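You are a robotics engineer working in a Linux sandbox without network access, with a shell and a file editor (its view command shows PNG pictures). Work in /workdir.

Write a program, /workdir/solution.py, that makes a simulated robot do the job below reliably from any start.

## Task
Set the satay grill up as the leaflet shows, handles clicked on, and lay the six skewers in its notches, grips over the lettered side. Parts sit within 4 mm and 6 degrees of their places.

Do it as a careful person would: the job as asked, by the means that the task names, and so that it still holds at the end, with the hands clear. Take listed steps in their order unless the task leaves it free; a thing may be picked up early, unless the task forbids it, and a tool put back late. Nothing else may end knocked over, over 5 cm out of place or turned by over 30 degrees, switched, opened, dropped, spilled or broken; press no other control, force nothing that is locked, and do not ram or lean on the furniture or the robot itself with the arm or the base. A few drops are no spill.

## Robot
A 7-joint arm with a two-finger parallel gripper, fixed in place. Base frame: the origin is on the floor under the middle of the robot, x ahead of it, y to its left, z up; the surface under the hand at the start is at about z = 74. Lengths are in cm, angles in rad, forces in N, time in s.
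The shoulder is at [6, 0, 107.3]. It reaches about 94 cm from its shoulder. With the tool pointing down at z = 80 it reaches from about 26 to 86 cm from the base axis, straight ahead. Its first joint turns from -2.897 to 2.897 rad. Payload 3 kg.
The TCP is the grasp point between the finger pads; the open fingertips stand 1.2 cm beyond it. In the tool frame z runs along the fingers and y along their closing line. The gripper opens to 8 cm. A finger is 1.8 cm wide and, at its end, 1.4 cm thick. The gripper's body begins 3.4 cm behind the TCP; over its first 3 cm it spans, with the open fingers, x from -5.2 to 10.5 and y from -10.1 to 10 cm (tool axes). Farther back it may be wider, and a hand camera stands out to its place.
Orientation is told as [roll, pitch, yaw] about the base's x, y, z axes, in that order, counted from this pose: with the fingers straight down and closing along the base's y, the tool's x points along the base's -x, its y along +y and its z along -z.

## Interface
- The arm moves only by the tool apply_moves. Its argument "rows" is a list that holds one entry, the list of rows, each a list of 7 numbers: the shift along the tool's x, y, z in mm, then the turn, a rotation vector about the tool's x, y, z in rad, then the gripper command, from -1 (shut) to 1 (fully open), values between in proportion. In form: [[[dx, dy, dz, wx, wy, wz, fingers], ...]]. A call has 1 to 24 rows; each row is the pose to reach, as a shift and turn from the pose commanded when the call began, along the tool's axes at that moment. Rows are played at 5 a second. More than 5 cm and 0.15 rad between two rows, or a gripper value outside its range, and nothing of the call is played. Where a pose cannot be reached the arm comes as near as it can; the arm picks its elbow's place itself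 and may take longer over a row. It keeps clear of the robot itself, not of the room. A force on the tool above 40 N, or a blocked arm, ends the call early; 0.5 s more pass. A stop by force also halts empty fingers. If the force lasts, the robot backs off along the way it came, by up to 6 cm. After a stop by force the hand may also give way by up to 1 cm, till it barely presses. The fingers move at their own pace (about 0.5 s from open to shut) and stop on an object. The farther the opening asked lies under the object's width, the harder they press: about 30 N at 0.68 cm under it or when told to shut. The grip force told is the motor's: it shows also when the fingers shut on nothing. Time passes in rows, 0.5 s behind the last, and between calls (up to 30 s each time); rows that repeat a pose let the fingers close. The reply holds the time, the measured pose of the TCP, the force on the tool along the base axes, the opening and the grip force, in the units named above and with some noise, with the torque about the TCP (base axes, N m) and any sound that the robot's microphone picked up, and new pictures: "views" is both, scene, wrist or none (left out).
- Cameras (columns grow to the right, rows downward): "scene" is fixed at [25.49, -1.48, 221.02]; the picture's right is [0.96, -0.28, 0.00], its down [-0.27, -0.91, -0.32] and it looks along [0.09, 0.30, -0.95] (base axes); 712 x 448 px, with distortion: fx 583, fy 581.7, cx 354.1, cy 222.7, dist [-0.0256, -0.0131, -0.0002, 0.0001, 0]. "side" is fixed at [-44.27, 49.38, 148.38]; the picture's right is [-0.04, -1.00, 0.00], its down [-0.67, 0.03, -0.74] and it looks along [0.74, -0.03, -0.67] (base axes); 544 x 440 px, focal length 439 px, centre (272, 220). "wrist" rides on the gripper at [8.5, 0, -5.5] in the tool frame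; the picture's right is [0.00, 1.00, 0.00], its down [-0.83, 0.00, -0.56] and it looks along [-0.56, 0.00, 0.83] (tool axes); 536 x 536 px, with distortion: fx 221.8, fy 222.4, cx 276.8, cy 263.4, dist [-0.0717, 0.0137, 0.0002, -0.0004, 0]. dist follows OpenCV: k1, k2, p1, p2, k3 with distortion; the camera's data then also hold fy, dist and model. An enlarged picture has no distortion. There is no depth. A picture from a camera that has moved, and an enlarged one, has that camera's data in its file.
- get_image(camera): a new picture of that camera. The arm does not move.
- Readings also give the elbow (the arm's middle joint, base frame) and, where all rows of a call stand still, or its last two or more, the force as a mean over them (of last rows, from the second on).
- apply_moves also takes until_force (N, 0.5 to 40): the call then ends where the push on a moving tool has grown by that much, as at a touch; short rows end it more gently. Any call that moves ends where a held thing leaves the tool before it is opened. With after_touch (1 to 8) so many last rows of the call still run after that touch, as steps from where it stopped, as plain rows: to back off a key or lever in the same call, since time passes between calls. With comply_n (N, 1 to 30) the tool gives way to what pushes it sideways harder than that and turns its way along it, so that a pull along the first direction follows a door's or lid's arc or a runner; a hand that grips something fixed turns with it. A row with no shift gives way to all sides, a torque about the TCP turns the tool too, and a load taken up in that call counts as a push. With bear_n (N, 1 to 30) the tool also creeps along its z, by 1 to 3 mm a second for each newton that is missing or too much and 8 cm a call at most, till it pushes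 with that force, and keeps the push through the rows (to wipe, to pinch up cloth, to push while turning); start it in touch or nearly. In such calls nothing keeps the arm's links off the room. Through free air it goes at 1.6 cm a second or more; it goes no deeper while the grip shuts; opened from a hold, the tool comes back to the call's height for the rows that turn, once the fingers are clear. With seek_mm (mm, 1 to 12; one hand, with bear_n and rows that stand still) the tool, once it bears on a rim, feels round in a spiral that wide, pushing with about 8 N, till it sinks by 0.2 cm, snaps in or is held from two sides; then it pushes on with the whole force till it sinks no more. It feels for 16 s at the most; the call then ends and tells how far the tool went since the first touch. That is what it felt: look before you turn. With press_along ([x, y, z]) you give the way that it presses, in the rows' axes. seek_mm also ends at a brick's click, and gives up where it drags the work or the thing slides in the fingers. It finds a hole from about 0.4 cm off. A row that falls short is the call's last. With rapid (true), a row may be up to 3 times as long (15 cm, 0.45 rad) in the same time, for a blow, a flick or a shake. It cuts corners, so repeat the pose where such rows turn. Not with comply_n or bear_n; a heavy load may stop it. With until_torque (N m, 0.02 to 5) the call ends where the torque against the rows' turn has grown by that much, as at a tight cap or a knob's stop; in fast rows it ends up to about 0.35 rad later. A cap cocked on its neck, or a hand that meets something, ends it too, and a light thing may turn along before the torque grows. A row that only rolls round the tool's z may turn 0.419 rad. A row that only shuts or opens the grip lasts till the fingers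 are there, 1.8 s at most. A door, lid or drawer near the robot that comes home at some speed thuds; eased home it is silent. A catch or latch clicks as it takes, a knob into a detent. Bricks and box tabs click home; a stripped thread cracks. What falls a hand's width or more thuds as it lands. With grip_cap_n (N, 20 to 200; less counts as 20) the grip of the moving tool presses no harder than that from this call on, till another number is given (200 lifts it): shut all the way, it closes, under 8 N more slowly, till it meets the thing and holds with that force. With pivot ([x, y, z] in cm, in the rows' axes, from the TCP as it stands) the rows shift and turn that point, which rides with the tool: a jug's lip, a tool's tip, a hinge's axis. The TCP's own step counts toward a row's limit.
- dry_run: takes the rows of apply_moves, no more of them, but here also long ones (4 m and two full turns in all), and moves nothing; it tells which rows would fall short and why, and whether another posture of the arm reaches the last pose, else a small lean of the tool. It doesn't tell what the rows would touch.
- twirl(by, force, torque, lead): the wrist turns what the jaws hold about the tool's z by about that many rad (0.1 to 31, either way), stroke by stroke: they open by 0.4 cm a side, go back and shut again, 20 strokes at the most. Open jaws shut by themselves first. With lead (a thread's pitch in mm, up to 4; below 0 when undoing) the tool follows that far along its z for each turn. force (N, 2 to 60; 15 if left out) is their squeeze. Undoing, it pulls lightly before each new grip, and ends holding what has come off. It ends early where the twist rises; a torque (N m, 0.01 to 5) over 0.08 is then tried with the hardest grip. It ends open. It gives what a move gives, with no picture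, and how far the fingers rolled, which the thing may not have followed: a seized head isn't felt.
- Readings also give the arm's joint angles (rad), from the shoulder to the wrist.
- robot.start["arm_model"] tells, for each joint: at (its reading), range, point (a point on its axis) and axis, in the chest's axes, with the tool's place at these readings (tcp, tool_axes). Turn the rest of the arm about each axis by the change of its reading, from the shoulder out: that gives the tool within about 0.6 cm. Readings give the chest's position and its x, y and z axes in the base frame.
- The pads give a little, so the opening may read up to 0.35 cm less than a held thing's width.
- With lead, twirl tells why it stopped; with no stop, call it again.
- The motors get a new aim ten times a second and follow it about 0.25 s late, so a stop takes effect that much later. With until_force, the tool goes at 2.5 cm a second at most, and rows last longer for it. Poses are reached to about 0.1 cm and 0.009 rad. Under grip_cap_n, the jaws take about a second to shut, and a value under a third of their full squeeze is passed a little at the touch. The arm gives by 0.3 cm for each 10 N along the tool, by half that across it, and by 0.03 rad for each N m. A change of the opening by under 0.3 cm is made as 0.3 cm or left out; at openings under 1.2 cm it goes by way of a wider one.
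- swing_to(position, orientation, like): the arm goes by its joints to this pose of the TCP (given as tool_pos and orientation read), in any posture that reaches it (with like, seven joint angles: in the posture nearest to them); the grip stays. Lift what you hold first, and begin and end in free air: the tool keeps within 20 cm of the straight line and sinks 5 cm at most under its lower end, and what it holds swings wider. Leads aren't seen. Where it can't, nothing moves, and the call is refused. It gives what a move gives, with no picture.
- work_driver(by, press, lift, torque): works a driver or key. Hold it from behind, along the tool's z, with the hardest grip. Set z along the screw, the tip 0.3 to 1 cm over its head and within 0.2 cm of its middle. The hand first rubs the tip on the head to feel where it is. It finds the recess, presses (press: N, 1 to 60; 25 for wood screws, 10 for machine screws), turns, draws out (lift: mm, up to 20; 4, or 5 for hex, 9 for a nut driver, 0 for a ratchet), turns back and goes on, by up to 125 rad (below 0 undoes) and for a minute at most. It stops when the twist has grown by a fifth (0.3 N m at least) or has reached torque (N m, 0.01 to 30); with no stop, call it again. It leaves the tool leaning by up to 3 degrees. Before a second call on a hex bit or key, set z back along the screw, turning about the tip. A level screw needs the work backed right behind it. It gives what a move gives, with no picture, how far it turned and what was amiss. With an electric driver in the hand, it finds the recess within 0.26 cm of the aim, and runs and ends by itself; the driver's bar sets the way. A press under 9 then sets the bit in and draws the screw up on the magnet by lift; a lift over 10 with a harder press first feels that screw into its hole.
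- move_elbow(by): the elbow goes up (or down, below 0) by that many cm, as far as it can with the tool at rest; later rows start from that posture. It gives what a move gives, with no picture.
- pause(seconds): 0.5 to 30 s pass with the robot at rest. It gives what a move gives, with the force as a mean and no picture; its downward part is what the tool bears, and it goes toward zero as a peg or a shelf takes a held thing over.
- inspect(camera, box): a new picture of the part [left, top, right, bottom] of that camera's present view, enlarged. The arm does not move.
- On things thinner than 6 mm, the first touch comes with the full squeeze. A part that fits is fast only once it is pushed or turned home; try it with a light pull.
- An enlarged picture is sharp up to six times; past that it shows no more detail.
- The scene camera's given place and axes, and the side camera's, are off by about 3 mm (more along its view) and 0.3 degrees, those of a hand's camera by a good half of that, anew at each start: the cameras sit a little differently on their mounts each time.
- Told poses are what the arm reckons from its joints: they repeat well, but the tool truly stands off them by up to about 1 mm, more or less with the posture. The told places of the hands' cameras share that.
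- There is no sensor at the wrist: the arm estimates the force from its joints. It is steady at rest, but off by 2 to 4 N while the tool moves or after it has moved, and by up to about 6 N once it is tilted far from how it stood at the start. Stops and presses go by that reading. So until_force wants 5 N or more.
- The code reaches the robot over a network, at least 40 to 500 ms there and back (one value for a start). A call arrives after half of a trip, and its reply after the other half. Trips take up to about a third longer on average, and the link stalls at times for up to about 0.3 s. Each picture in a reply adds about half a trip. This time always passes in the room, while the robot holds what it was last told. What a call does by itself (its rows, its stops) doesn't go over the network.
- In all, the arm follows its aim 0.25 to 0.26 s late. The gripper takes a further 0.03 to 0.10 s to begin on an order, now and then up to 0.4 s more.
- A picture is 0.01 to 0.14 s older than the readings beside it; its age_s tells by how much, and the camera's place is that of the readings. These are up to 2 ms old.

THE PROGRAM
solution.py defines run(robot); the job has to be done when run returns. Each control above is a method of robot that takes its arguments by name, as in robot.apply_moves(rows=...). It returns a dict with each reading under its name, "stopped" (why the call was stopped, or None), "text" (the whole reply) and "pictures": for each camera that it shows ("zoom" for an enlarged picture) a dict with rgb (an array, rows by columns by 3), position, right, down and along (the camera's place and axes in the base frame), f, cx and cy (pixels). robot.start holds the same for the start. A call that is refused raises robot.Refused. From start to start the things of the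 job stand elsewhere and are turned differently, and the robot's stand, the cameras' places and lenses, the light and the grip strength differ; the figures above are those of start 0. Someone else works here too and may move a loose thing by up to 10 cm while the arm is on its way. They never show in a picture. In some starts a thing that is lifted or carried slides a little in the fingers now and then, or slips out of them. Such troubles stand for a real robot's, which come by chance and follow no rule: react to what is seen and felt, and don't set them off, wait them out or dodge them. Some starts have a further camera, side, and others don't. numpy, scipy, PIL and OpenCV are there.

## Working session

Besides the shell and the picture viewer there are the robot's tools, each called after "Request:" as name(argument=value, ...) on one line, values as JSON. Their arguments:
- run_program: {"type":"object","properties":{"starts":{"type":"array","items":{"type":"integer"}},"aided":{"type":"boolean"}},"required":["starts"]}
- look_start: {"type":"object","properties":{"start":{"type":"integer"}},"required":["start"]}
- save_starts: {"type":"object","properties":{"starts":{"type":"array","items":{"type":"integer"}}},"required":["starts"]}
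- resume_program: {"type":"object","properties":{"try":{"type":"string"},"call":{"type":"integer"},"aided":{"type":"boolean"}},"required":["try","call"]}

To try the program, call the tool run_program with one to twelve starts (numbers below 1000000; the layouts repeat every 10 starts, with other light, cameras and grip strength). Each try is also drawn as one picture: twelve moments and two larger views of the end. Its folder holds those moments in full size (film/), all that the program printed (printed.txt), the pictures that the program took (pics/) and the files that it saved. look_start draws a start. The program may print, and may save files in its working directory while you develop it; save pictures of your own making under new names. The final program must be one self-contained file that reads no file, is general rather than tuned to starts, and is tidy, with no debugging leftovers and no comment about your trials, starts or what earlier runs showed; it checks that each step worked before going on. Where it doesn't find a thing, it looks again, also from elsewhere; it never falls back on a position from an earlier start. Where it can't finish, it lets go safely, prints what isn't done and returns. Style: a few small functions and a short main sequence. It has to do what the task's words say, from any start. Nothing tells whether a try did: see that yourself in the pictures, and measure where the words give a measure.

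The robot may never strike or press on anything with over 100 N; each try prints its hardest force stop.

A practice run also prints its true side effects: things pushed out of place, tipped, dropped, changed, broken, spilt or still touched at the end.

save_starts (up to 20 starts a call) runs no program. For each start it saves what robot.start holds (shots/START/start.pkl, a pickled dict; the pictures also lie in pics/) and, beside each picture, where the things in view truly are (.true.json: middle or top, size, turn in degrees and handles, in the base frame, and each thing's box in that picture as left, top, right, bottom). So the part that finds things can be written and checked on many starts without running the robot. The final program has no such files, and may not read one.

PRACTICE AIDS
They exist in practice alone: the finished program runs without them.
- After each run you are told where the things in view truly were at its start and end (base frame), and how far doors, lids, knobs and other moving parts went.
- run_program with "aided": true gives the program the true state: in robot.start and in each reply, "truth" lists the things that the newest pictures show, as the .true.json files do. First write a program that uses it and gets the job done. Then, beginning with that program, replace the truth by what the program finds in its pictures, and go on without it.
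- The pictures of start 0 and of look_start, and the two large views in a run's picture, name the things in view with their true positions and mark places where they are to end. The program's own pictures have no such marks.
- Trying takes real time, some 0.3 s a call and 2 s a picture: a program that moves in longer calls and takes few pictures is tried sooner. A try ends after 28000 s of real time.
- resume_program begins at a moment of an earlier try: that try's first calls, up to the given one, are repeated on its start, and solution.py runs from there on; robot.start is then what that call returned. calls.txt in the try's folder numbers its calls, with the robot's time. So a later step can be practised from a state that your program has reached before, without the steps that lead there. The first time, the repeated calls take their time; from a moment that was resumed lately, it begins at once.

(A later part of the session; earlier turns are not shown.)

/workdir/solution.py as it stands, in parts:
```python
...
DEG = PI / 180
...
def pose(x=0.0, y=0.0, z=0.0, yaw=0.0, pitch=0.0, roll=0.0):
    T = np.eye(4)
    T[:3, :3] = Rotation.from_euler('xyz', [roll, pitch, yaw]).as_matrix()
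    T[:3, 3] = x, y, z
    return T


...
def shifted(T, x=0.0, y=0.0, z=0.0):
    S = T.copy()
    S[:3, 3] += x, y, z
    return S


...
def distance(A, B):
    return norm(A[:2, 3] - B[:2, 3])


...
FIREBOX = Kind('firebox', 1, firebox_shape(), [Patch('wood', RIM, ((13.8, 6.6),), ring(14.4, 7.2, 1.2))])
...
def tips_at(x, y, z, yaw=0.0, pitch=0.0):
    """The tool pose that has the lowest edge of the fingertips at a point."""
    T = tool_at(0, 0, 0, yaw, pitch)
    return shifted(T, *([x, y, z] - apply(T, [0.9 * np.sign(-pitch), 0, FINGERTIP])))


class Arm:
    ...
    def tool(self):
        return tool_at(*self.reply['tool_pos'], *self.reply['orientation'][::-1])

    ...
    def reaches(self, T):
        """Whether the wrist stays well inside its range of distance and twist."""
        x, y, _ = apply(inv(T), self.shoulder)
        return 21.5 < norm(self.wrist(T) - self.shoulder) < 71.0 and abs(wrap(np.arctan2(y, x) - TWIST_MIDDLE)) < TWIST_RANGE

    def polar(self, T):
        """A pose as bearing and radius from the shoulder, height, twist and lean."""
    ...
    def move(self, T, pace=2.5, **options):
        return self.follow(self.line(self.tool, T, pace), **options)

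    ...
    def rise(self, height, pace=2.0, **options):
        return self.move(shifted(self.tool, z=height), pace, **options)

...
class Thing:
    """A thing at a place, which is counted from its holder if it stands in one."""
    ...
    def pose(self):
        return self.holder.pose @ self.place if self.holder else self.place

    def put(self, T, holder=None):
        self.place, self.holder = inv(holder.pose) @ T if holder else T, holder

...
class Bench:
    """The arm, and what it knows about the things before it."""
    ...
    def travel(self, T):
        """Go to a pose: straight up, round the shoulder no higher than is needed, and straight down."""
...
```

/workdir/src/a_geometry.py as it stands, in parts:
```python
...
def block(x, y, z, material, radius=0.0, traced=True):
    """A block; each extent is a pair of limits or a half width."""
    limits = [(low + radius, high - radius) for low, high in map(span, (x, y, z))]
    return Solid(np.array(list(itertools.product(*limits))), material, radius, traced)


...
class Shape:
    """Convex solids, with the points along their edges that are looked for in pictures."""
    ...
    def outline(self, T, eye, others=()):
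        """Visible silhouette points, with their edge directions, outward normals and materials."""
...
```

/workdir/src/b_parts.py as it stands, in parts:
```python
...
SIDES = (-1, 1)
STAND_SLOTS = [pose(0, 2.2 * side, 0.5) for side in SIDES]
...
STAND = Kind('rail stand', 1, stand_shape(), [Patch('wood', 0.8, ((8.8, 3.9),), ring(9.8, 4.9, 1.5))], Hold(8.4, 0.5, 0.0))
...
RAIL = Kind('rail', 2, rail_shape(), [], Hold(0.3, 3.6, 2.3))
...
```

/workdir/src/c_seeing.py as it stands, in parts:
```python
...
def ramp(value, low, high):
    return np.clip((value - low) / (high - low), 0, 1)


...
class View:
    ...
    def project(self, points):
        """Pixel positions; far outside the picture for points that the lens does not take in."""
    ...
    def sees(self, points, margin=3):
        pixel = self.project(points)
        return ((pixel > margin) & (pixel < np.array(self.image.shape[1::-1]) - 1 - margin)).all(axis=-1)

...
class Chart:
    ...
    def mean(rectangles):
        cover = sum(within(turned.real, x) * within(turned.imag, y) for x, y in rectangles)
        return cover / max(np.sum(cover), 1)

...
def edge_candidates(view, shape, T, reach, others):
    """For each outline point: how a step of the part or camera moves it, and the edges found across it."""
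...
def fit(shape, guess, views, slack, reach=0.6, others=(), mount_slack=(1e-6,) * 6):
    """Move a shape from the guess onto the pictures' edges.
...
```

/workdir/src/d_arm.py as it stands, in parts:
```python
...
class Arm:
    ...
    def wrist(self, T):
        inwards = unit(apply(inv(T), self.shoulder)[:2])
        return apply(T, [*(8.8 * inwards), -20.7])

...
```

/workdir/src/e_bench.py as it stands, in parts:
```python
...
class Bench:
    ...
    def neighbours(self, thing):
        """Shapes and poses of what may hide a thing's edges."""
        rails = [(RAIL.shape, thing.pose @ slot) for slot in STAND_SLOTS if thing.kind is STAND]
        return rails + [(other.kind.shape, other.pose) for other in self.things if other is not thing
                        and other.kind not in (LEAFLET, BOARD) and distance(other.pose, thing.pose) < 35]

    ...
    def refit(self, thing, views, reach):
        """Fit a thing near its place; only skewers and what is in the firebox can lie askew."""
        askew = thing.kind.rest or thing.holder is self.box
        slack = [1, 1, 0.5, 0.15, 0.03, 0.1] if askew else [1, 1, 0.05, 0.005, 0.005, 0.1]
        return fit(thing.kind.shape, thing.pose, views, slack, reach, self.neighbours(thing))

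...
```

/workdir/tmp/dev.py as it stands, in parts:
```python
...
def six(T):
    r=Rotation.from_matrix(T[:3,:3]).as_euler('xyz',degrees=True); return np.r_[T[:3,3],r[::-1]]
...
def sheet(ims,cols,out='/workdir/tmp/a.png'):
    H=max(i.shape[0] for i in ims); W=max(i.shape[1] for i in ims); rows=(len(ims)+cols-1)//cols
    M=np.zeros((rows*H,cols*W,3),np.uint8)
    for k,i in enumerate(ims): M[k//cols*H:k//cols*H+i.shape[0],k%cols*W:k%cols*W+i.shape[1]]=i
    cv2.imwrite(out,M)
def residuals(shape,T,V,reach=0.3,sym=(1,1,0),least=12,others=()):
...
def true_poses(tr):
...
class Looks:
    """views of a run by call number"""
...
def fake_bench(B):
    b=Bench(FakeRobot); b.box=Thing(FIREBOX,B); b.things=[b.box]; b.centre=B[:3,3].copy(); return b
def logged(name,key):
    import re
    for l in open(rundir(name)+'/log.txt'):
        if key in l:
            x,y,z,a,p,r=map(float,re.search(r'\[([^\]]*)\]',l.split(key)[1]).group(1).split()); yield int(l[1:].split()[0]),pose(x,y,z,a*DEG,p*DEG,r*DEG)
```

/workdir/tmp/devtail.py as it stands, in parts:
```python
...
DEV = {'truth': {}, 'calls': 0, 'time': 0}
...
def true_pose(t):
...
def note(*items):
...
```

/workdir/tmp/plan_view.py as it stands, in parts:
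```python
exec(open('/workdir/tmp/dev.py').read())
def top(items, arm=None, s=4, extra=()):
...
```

Request:
run_program(starts=[0], aided=true)

```text
start 0: the program ran to its end; ended at 17 s after 16 calls; force stops 0; side effects: none; picture: runs/012_start0/film.png
truly, at the start (base frame, cm): grill firebox middle [39.8, 41.1, 79.1], turned -46.0 degrees; fire grate middle [20.2, 57.0, 76.2], turned 46.0 degrees; charcoal log middle [9.3, 65.1, 75.7], turned 103.0 degrees; charcoal log middle [36.2, 80.6, 75.7], turned 87.0 degrees; charcoal log middle [12.3, 75.1, 75.7], turned -147.0 degrees; charcoal log middle [23.5, 80.1, 75.7], turned 25.0 degrees; notched rail middle [27.5, 29.0, 76.3], turned -41.0 degrees; notched rail middle [30.4, 32.3, 76.3], turned -41.0 degrees; shrimp skewer middle [47.5, 7.2, 75.4], turned -123.0 degrees; vegetable skewer middle [72.4, 19.7, 75.6], turned -150.0 degrees; shrimp skewer middle [56.6, 9.7, 75.5], turned 45.0 degrees; shrimp skewer middle [60.2, 13.3, 75.5], turned 45.0 degrees; vegetable skewer middle [67.7, 38.6, 74.8], turned -143.0 degrees; shrimp skewer middle [63.8, 16.9, 75.5], turned 45.0 degrees; grill handle middle [-5.2, 65.8, 75.2], turned -88.0 degrees; grill handle middle [3.4, 53.8, 75.2], turned 150.0 degrees
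truly, at the end (base frame, cm): grill firebox middle [39.8, 41.1, 79.1], turned -46.0 degrees; fire grate middle [20.2, 57.0, 76.2], turned 46.0 degrees; charcoal log middle [9.3, 65.1, 75.7], turned 103.0 degrees; charcoal log middle [36.2, 80.6, 75.7], turned 87.0 degrees; charcoal log middle [12.3, 75.1, 75.7], turned -147.0 degrees; charcoal log middle [23.5, 80.1, 75.7], turned 25.0 degrees; notched rail middle [27.5, 29.0, 76.3], turned -41.0 degrees; notched rail middle [30.3, 32.3, 76.3], turned -41.0 degrees; shrimp skewer middle [47.5, 7.2, 75.4], turned -123.0 degrees; vegetable skewer middle [72.4, 19.7, 75.6], turned -150.0 degrees; shrimp skewer middle [56.6, 9.7, 75.5], turned 45.0 degrees; shrimp skewer middle [60.2, 13.3, 75.5], turned 45.0 degrees; vegetable skewer middle [67.7, 38.6, 74.8], turned -143.0 degrees; shrimp skewer middle [63.8, 16.9, 75.5], turned 45.0 degrees; grill handle middle [-5.2, 65.8, 75.2], turned -88.0 degrees; grill handle middle [3.4, 53.8, 75.2], turned 150.0 degrees
```

```bash
cd /workdir && cat runs/012_start0/log.txt; ls runs/012_start0/pics; cat tmp/mk.py; python - <<'EOF'
import cv2,glob,numpy as np
fs=sorted(glob.glob('/workdir/runs/012_start0/pics/*wrist.png'))[1:]
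ims=[cv2.imread(f) for f in fs][:6]
cv2.imwrite('/workdir/tmp/a.png',np.vstack([np.hstack(ims[:3]),np.hstack(ims[3:6])]))
EOF
```

```text
[0 0s] stand [28.95 30.65 74. -41. 0. 0.]
[0 0s] [22.84 35.96 75.9 -131. 0. -180.] True -0.900
[0 0s] [22.84 35.96 75.9 49. 0. 180.] True 3.800
[0 0s] [35.06 25.34 75.9 -131. 0. -180.] True -0.900
[0 0s] [35.06 25.34 75.9 49. 0. 180.] True 2.900
[6 7s] down True [0.1, -2.1, 0.7]
[7 9s] grip 1.950
[9 10s] slide True [-0.6, -2.0, 2.9] [23.64 35.25 75.9 -130.78 0. -179.83]
[9 10s] [('notched rail', [28.2, 28.2, 76.3]), ('notched rail', [31.1, 31.6, 76.3])]
[10 12s] slide True [-0.3, 0.0, 0.4] [24.38 34.67 75.9 -130.78 -0.11 -179.83]
[10 12s] [('notched rail', [29.0, 27.6, 76.3]), ('notched rail', [31.8, 31.0, 76.3])]
[11 14s] slide True [-0.4, 0.1, 0.9] [22.86 35.99 75.93 -130.78 0. -179.83]
[11 14s] [('notched rail', [27.5, 29.0, 76.3]), ('notched rail', [30.3, 32.3, 76.3])]
000_scene.json
000_scene.png
000_side.json
000_side.png
000_wrist.json
000_wrist.png
003_wrist.json
003_wrist.png
006_wrist.json
006_wrist.png
009_wrist.json
009_wrist.png
011_wrist.json
011_wrist.png
014_wrist.json
014_wrist.png
016_wrist.json
016_wrist.png
import sys, cv2, numpy as np
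# usage: mk.py out cols [r] files...
out=sys.argv[1]; cols=int(sys.argv[2]); fs=sys.argv[3:]; rotate=False
if fs[0]=='r': rotate=True; fs=fs[1:]
ims=[]
for f in fs:
    im=cv2.imread(f)
    if rotate: im=im[::-1,::-1].copy()
    cv2.putText(im,f.split('/')[-1][:-4],(5,18),0,0.55,(0,255,255),1)
    ims.append(im)
H=max(i.shape[0] for i in ims); W=max(i.shape[1] for i in ims)
rows=(len(ims)+cols-1)//cols
M=np.zeros((rows*H,cols*W,3),np.uint8)
for k,i in enumerate(ims): M[k//cols*H:k//cols*H+i.shape[0],k%cols*W:k%cols*W+i.shape[1]]=i
cv2.imwrite(out,M)
```

View /workdir/tmp/a.png

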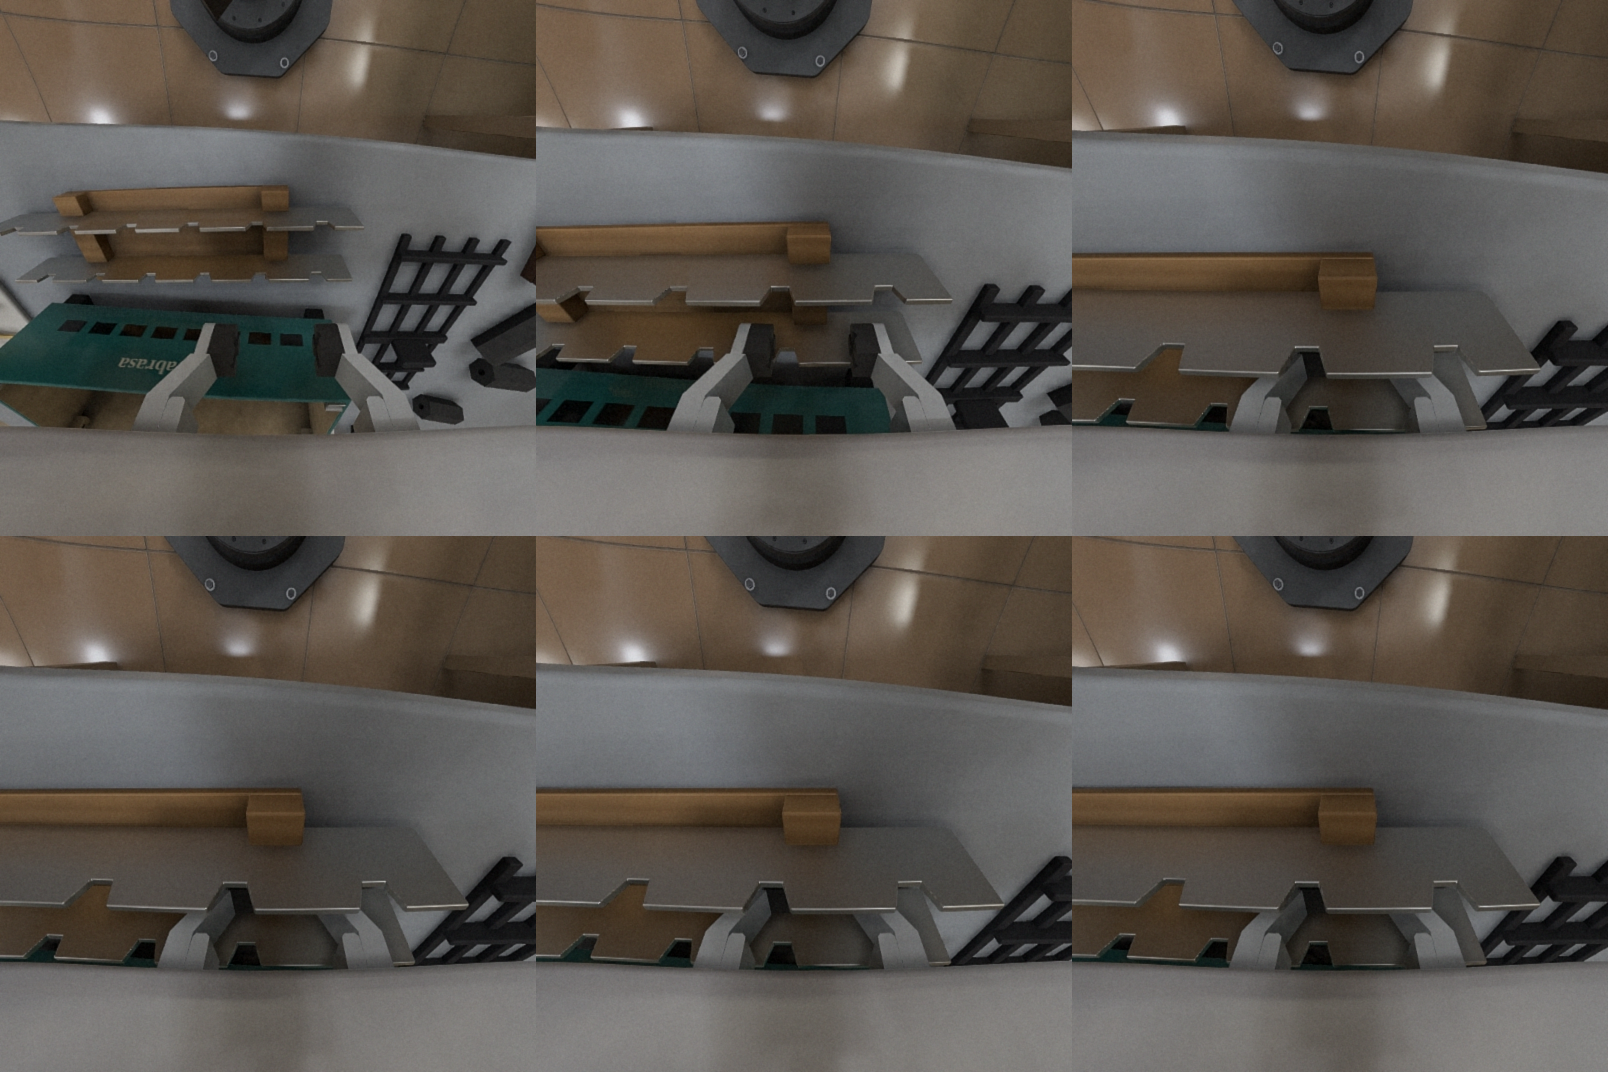

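```bash
cd /workdir && cat > tmp/exp5.py <<'EOF'
def run(robot):
    bench=Bench(robot); arm=bench.arm
    DEV['truth']=tr=robot.start.get('truth',[])
    for t in tr:
        k,T=true_pose(t)
        if k is FIREBOX: bench.box=Thing(k,T); bench.things.append(bench.box); bench.centre=T[:3,3].copy()
        elif k: bench.things.append(Thing(k,T))
    def near(x,y): return min(bench.things,key=lambda t:norm(t.pose[:2,3]-[x,y]))
    arm.asked_opening=0
    for (x,y),pitch,d in (((-5.2,65.8),0,(-4,-4)),((12.3,75.1),15,(-5,0)),((23.5,80.1),30,(-3,-5)),((36.2,80.6),30,(-6,0)),((69,37),20,(3,-3)),((47,9),0,(-3,-2)),((56.6,9.7),0,(0,-3))):
        t=near(x,y); p=t.grip_point; b=arm.polar(pose(*p))[0]
        c=[tips_at(*p,b,s*pitch*DEG) for s in (1,-1)]
        T=min(c,key=lambda T:norm(arm.wrist(T)-arm.shoulder)); note(t.kind,t.pose,'contact',T,arm.reaches(T),norm(arm.wrist(T)-arm.shoulder))
        bench.travel(shifted(T,z=1.5))
        ok=arm.move(shifted(T,z=-0.6),0.2,until_force=6); note('touch',ok,arm.tool[2,3]-T[2,3],arm.reply['force'])
        arm.move(shifted(arm.tool,z=-0.15)); note('press',arm.tool[2,3]-T[2,3],arm.reply['force'])
        ok=arm.move(shifted(arm.tool,*d),0.6); note('drag',ok,arm.tool[2,3]-T[2,3],arm.reply['force'])
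        arm.rise(8)
        rep=robot.get_image(camera='wrist')
        for u in rep.get('truth',[]):
            k,U=true_pose(u)
            if k is t.kind and distance(U,shifted(t.pose,*d))<4: note('now',U,'moved',U[:3,3]-t.pose[:3,3],'asked',d,u.get('tilt'))
        t.put(shifted(t.pose,*d))
EOF
cat src/[a-y]_*.py tmp/devtail.py tmp/exp5.py > solution.py
```

```text
(no output)
```

Request:
run_program(starts=[0], aided=true)

```text
start 0: the program crashed; ended at 51 s after 30 calls; force stops 1, the hardest at 40 N; side effects: sg box is still touched; picture: runs/013_start0/film.png
truly, at the start (base frame, cm): grill firebox middle [39.8, 41.1, 79.1], turned -46.0 degrees; fire grate middle [20.2, 57.0, 76.2], turned 46.0 degrees; charcoal log middle [9.3, 65.1, 75.7], turned 103.0 degrees; charcoal log middle [36.2, 80.6, 75.7], turned 87.0 degrees; charcoal log middle [12.3, 75.1, 75.7], turned -147.0 degrees; charcoal log middle [23.5, 80.1, 75.7], turned 25.0 degrees; notched rail middle [27.5, 29.0, 76.3], turned -41.0 degrees; notched rail middle [30.4, 32.3, 76.3], turned -41.0 degrees; shrimp skewer middle [47.5, 7.2, 75.4], turned -123.0 degrees; vegetable skewer middle [72.4, 19.7, 75.6], turned -150.0 degrees; shrimp skewer middle [56.6, 9.7, 75.5], turned 45.0 degrees; shrimp skewer middle [60.2, 13.3, 75.5], turned 45.0 degrees; vegetable skewer middle [67.7, 38.6, 74.8], turned -143.0 degrees; shrimp skewer middle [63.8, 16.9, 75.5], turned 45.0 degrees; grill handle middle [-5.2, 65.8, 75.2], turned -88.0 degrees; grill handle middle [3.4, 53.8, 75.2], turned 150.0 degrees
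truly, at the end (base frame, cm): grill firebox middle [39.8, 41.1, 79.1], turned -46.0 degrees; fire grate middle [20.2, 57.0, 76.2], turned 46.0 degrees; charcoal log middle [9.3, 65.1, 75.7], turned 103.0 degrees; charcoal log middle [36.2, 80.6, 75.7], turned 87.0 degrees; charcoal log middle [7.3, 75.1, 75.7], turned -146.0 degrees; charcoal log middle [20.5, 75.2, 75.7], turned 25.0 degrees; notched rail middle [27.5, 29.0, 76.3], turned -41.0 degrees; notched rail middle [30.4, 32.3, 76.3], turned -41.0 degrees; shrimp skewer middle [47.5, 7.2, 75.4], turned -123.0 degrees; vegetable skewer middle [72.4, 19.7, 75.6], turned -150.0 degrees; shrimp skewer middle [56.6, 9.7, 75.5], turned 45.0 degrees; shrimp skewer middle [60.2, 13.3, 75.5], turned 45.0 degrees; vegetable skewer middle [67.7, 38.6, 74.8], turned -143.0 degrees; shrimp skewer middle [63.8, 16.9, 75.5], turned 45.0 degrees; grill handle middle [-3.2, 58.5, 75.2], turned -78.0 degrees; grill handle middle [3.4, 53.8, 75.2], turned 150.0 degrees
Traceback (most recent call last):
  File "solution.py", line 953, in run
    bench.travel(shifted(T,z=1.5))
    ~~~~~~~~~~~~^^^^^^^^^^^^^^^^^^
  File "solution.py", line 753, in travel
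    raise Trouble('the arm was stopped on its way')
<run_path>.Trouble: the arm was stopped on its way
```

```bash
cd /workdir && cat runs/013_start0/log.txt
```

```text
[0 0s] handle [-5.2 65.8 74. 2. 0. 0.] contact [-5.2 65.8 77.6 -80.35 0. 180.] True 58.628
[3 9s] touch True -0.630 [0.2, -1.0, 0.9]
[4 10s] press -0.820 [-0.1, -1.1, 0.6]
[5 12s] drag True -0.770 [0.0, 0.5, -0.7]
[6 14s] log [12.3 75.1 74. -57. 0. 0.] contact [12.35 75.66 78.79 -94.8 15. -180.] True 62.985
[9 20s] reply stopped in row 11: the force on the tool changed by as much as was asked; the commanded pose now lies on the row's line, as far along as the tool got at [12.35 75.68 78.83 -94.97 15.07 -179.89] off [-0.19 -0. -0.61 0. -0. 0.] F [0.3, -0.1, 0.5] q [1.27 0.95 0.25 1.47 -0.38 0.5 0.23]
[9 20s] touch False 0.038 [0.3, -0.1, 0.5]
[10 21s] press 0.038 [1.1, 0.2, 3.3]
[11 23s] drag True 0.048 [0.9, -1.0, 2.8]
[12 24s] now [7.3 75.1 74. -56. 0. 0.] moved [-5. 0. 0.] asked (-5, 0) 0
[12 24s] log [23.5 80.1 74. 115. 0. 0.] contact [23.54 80.28 78.89 -102.33 30. -180.] True 65.891
[15 30s] reply stopped in row 11: the force on the tool changed by as much as was asked; the commanded pose now lies on the row's line, as far along as the tool got at [23.53 80.35 78.93 -102.19 30.02 -179.77] off [-0.38 0.02 -0.52 0. -0. -0.] F [-0.1, 1.0, 1.1] q [1.21 1.1 0.17 1.27 -0.39 0.26 0.24]
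[15 30s] touch False 0.041 [-0.1, 1.0, 1.1]
[16 31s] press 0.051 [-0.2, 0.5, 3.7]
[17 34s] drag True 0.011 [2.0, 0.4, 5.2]
[18 36s] now [20.5 75.2 74. 115. 0. 0.] moved [-3. -4.9 0.] asked (-3, -5) 0
[18 36s] log [36.2 80.6 74. 177. 0. 0.] contact [36.26 80.77 78.89 -110.55 30. -180.] True 69.876
[21 40s] reply stopped in row 5: the force on the tool changed by as much as was asked; the commanded pose now lies on the row's line, as far along as the tool got at [36.16 80.77 79.82 -110.61 30.19 -179.6] off [-0.74 0.1 -1.34 0.01 -0. 0.] F [-0.4, -0.4, -0.8] q [1.1 1.25 0.18 0.97 -0.32 0.41 0.16]
[21 40s] touch False 0.931 [-0.4, -0.4, -0.8]
[22 41s] press 0.821 [-1.0, -0.9, 1.5]
[23 44s] drag True 0.831 [0.0, -2.5, 0.7]
[24 45s] vegetable skewer [69.14 36.68 74.8 -53. 0. 0.] contact [62.5 46.22 76.82 -140.72 20. -180.] True 59.335
[26 51s] reply stopped in row 4: the force on the tool passed its limit at 40 N (the readings are from after the stop); the commanded pose is now the measured one at [62.51 46.23 81.34 -140.81 19.82 179.71] off [-1.05 -0. -2.84 -0. 0. 0.] F [-0.3, -1.6, -1.2] q [0.58 0.79 0.1 1.71 -0.19 0.3 0.13]
```

```bash
cd /workdir && cat > tmp/t15.py <<'EOF'
exec(open('/workdir/tmp/dev.py').read())
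ims=[]
for s in sys.argv[1:]:
    L=Looks(s); B=next(logged(s,'final'))[1]; b=fake_bench(B); b.arm.cameras=L.cams
    views=[L[c] for c in L.calls[-8:]]; views=[v for v in views if v.name=='wrist']
    S=[T for k,T in true_poses(DEV['truth']) if k is STAND][0]; th=Thing(STAND,S)
    f=b.refit(th,views,1.0); print(s,f.support,f.points,[ (round(g.support,2),g.points) for g in [b.refit(Thing(STAND,f.pose),[v],0.3) for v in views]])
    th.put(f.pose)
    for v in views:
        lever,off,st,px=edge_candidates(v,STAND.shape,f.pose,0.2,b.neighbours(th))
        if len(px)<30: continue
        P,al,out,m=STAND.shape.outline(f.pose,v.eye,[*v.hidden,*b.neighbours(th)]); P=P[v.sees(P,6)]
        sup=ramp((st*(np.abs(off)<(1.2*px+0.04)[:,None])).max(1),0.1,0.4)
        im=cv2.resize((255*(v.picture['rgb'][:,:,::-1]/255.)**0.7).astype(np.uint8),None,fx=3,fy=3,interpolation=cv2.INTER_CUBIC)
        U=(v.project(P)+0.5)*3-0.5
        for u,k in zip(U,sup): cv2.circle(im,tuple(u.astype(int)),1,(0,int(255*k),int(255*(1-k))),-1)
        c=U.mean(0).astype(int); x0=np.clip(c[0]-240,0,1608-480); y0=np.clip(c[1]-200,0,1608-400); ims.append(im[y0:y0+400,x0:x0+480])
sheet(ims[:12],4)
EOF
python tmp/t15.py 28 25 22
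```

```text
28 0.5489590916089698 652 [(0.64, 161), (0.63, 157), (0.79, 30), (0.0, 0), (0.68, 151), (0.65, 155)]
25 0.5680421888667889 701 [(0.78, 116), (0.6, 139), (0.8, 118), (0.0, 0), (0.59, 162), (0.6, 160)]
22 0.6041311924185768 700 [(0.82, 120), (0.66, 169), (0.81, 116), (0.0, 0), (0.5, 167), (0.77, 120)]
```

View /workdir/tmp/a.png

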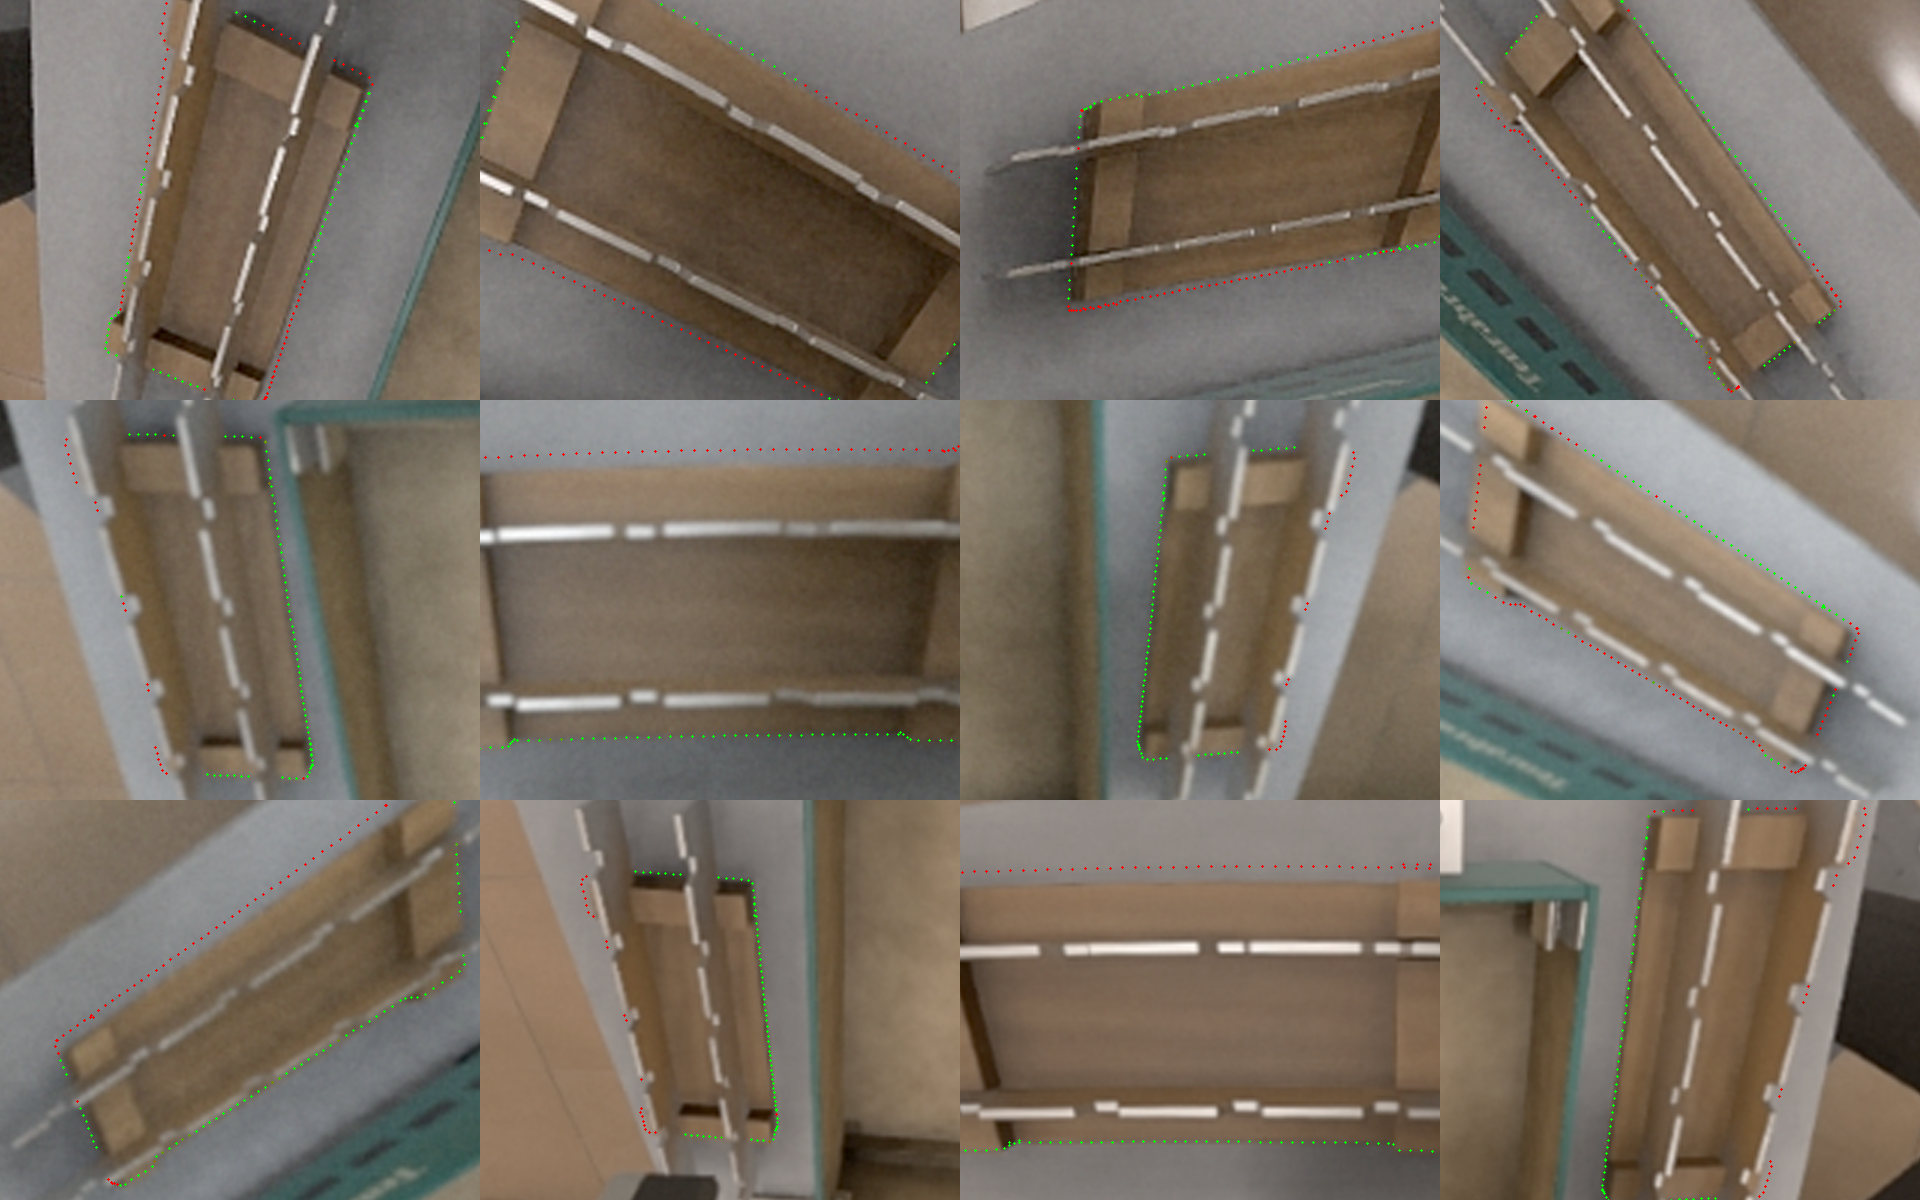

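```bash
cd /workdir && cat > tmp/t16.py <<'EOF'
exec(open('/workdir/tmp/dev.py').read())
def st(a,w,h=0.5,H=1.5): return Shape([block(a, w, (0, h), 'wood'), *(block((side * (a-2), side * a), w, (0, H), 'wood') for side in SIDES)])
for s in sys.argv[1:]:
    L=Looks(s); B=next(logged(s,'final'))[1]; b=fake_bench(B); b.arm.cameras=L.cams
    views=[L[c] for c in L.calls[-8:]]; views=[v for v in views if v.name=='wrist']
    S=[T for k,T in true_poses(DEV['truth']) if k is STAND][0]; th=Thing(STAND,S)
    STAND.shape=st(9.0,4.0)
    f=b.refit(th,views,1.0); print(s,f.support,f.points,six(inv(S)@f.pose)); th.put(f.pose)
    residuals(STAND.shape,f.pose,views,0.4,others=b.neighbours(th))
    for r,slot in zip('ab',STAND_SLOTS):
        g=fit(RAIL.shape,f.pose@slot,views,[1,1,0.05,0.05,0.005,0.05],0.5,[(STAND.shape,f.pose),(FIREBOX.shape,B)]); print('  rail',six(inv(f.pose)@g.pose),round(g.support,2),g.points)
EOF
python tmp/t16.py 28 25 22 23
```

```text
28 0.9210712168609624 609 [-0.03  0.01  0.07  0.55  0.04  0.02]
    ('x', 4.0, 0.0) 114 move [0.05 0.25] n [ 0.97 -0.21] r -0.001
    ('x', 4.0, 0.5) 192 move [ 0.09 -0.99] n [0.98 0.18] r -0.084
    ('x', 4.0, 1.5) 55 move [ 0.02 -0.07] n [0.96 0.23] r 0.001
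    ('y', 9.0, 0.0) 100 move [-0.04 -0.02] n [ 0.96 -0.25] r -0.038
    ('y', 9.0, 0.5) 16 move [0.1  0.01] n [1.   0.08] r 0.098
    ('y', 9.0, 1.5) 68 move [0.01 0.1 ] n [0.86 0.45] r 0.053
    ('z', 7.0, 4.0) 19 move [ 0.05 -0.03] n [-0.31  0.92] r -0.041
    ('z', 9.0, 4.0) 28 move [-0.02 -0.03] n [0.36 0.88] r -0.034
  rail [-0.01 -2.52  0.48 -0.1  -0.12 -4.99] 0.83 2059
  rail [-0.02  2.23  0.52 -0.05 -0.02  0.63] 0.89 1872
25 0.7183912795576634 678 [-0.09 -0.1   0.07 -0.08  0.09 -0.03]
    ('x', 4.0, 0.0) 218 move [-0.05 -0.12] n [ 0.96 -0.25] r -0.019
    ('x', 4.0, 0.5) 131 move [ 0.17 -1.48] n [0.97 0.23] r -0.18
    ('x', 4.0, 1.5) 39 move [ 0.   -0.18] n [0.96 0.26] r -0.044
    ('y', 9.0, 0.0) 84 move [-0.08 -0.07] n [ 0.96 -0.27] r -0.058
    ('y', 9.0, 1.5) 76 move [0.04 0.11] n [0.84 0.51] r 0.084
    ('z', 7.0, 4.0) 23 move [ 0.01 -0.15] n [-0.52  0.84] r -0.128
    ('z', 9.0, 4.0) 33 move [-1.72  0.51] n [0.44 0.85] r -0.338
  rail [ 0.02 -2.3   0.46  0.16  0.14 -2.04] 0.68 2112
  rail [ 0.03  2.23  0.54  0.15 -0.09  0.08] 0.78 1760
22 0.9317734047541936 666 [ 0.   -0.01  0.09 -0.3   0.1  -0.01]
    ('x', 4.0, 0.0) 191 move [-0.02 -0.1 ] n [ 0.97 -0.2 ] r -0.002
    ('x', 4.0, 0.5) 153 move [ 0.03 -0.1 ] n [0.98 0.19] r 0.005
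    ('x', 4.0, 1.5) 53 move [ 0.2  -1.14] n [0.95 0.28] r -0.137
    ('y', 9.0, 0.0) 104 move [-0.09  0.04] n [ 0.95 -0.26] r -0.093
    ('y', 9.0, 0.5) 16 move [0.08 0.01] n [1.   0.08] r 0.086
    ('y', 9.0, 1.5) 71 move [-0.02  0.16] n [0.85 0.46] r 0.057
    ('z', 7.0, 4.0) 21 move [ 0.16 -0.  ] n [-0.29  0.95] r -0.046
    ('z', 9.0, 4.0) 30 move [-0.16  0.01] n [0.45 0.83] r -0.065
  rail [ 0.02 -2.13  0.44  0.01  0.17  0.97] 0.84 1987
  rail [0.02 2.27 0.51 0.08 0.03 0.71] 0.85 1718
23 0.9456086675549656 560 [-0.12 -0.02  0.05 -0.51 -0.14 -0.01]
    ('x', 4.0, 0.0) 157 move [0.1  0.17] n [ 1.   -0.09] r 0.084
    ('x', 4.0, 0.5) 138 move [ 0.03 -0.34] n [0.97 0.22] r -0.047
    ('x', 4.0, 1.5) 42 move [ 0.03 -0.22] n [0.95 0.27] r -0.03
    ('y', 9.0, 0.0) 82 move [-0.11 -0.02] n [ 0.96 -0.22] r -0.102
    ('y', 9.0, 0.5) 16 move [0.02 0.  ] n [1.   0.02] r 0.02
    ('y', 9.0, 1.5) 64 move [0.01 0.08] n [0.87 0.42] r 0.044
    ('z', 7.0, 4.0) 18 move [0.25 0.04] n [-0.3   0.93] r -0.04
    ('z', 9.0, 4.0) 17 move [-0.01  0.03] n [0.68 0.51] r 0.012
  rail [ 0.   -2.28  0.42  0.07 -0.14 -0.91] 0.88 1622
  rail [-0.01  2.19  0.48  0.11  0.03 -0.06] 0.92 1662
```

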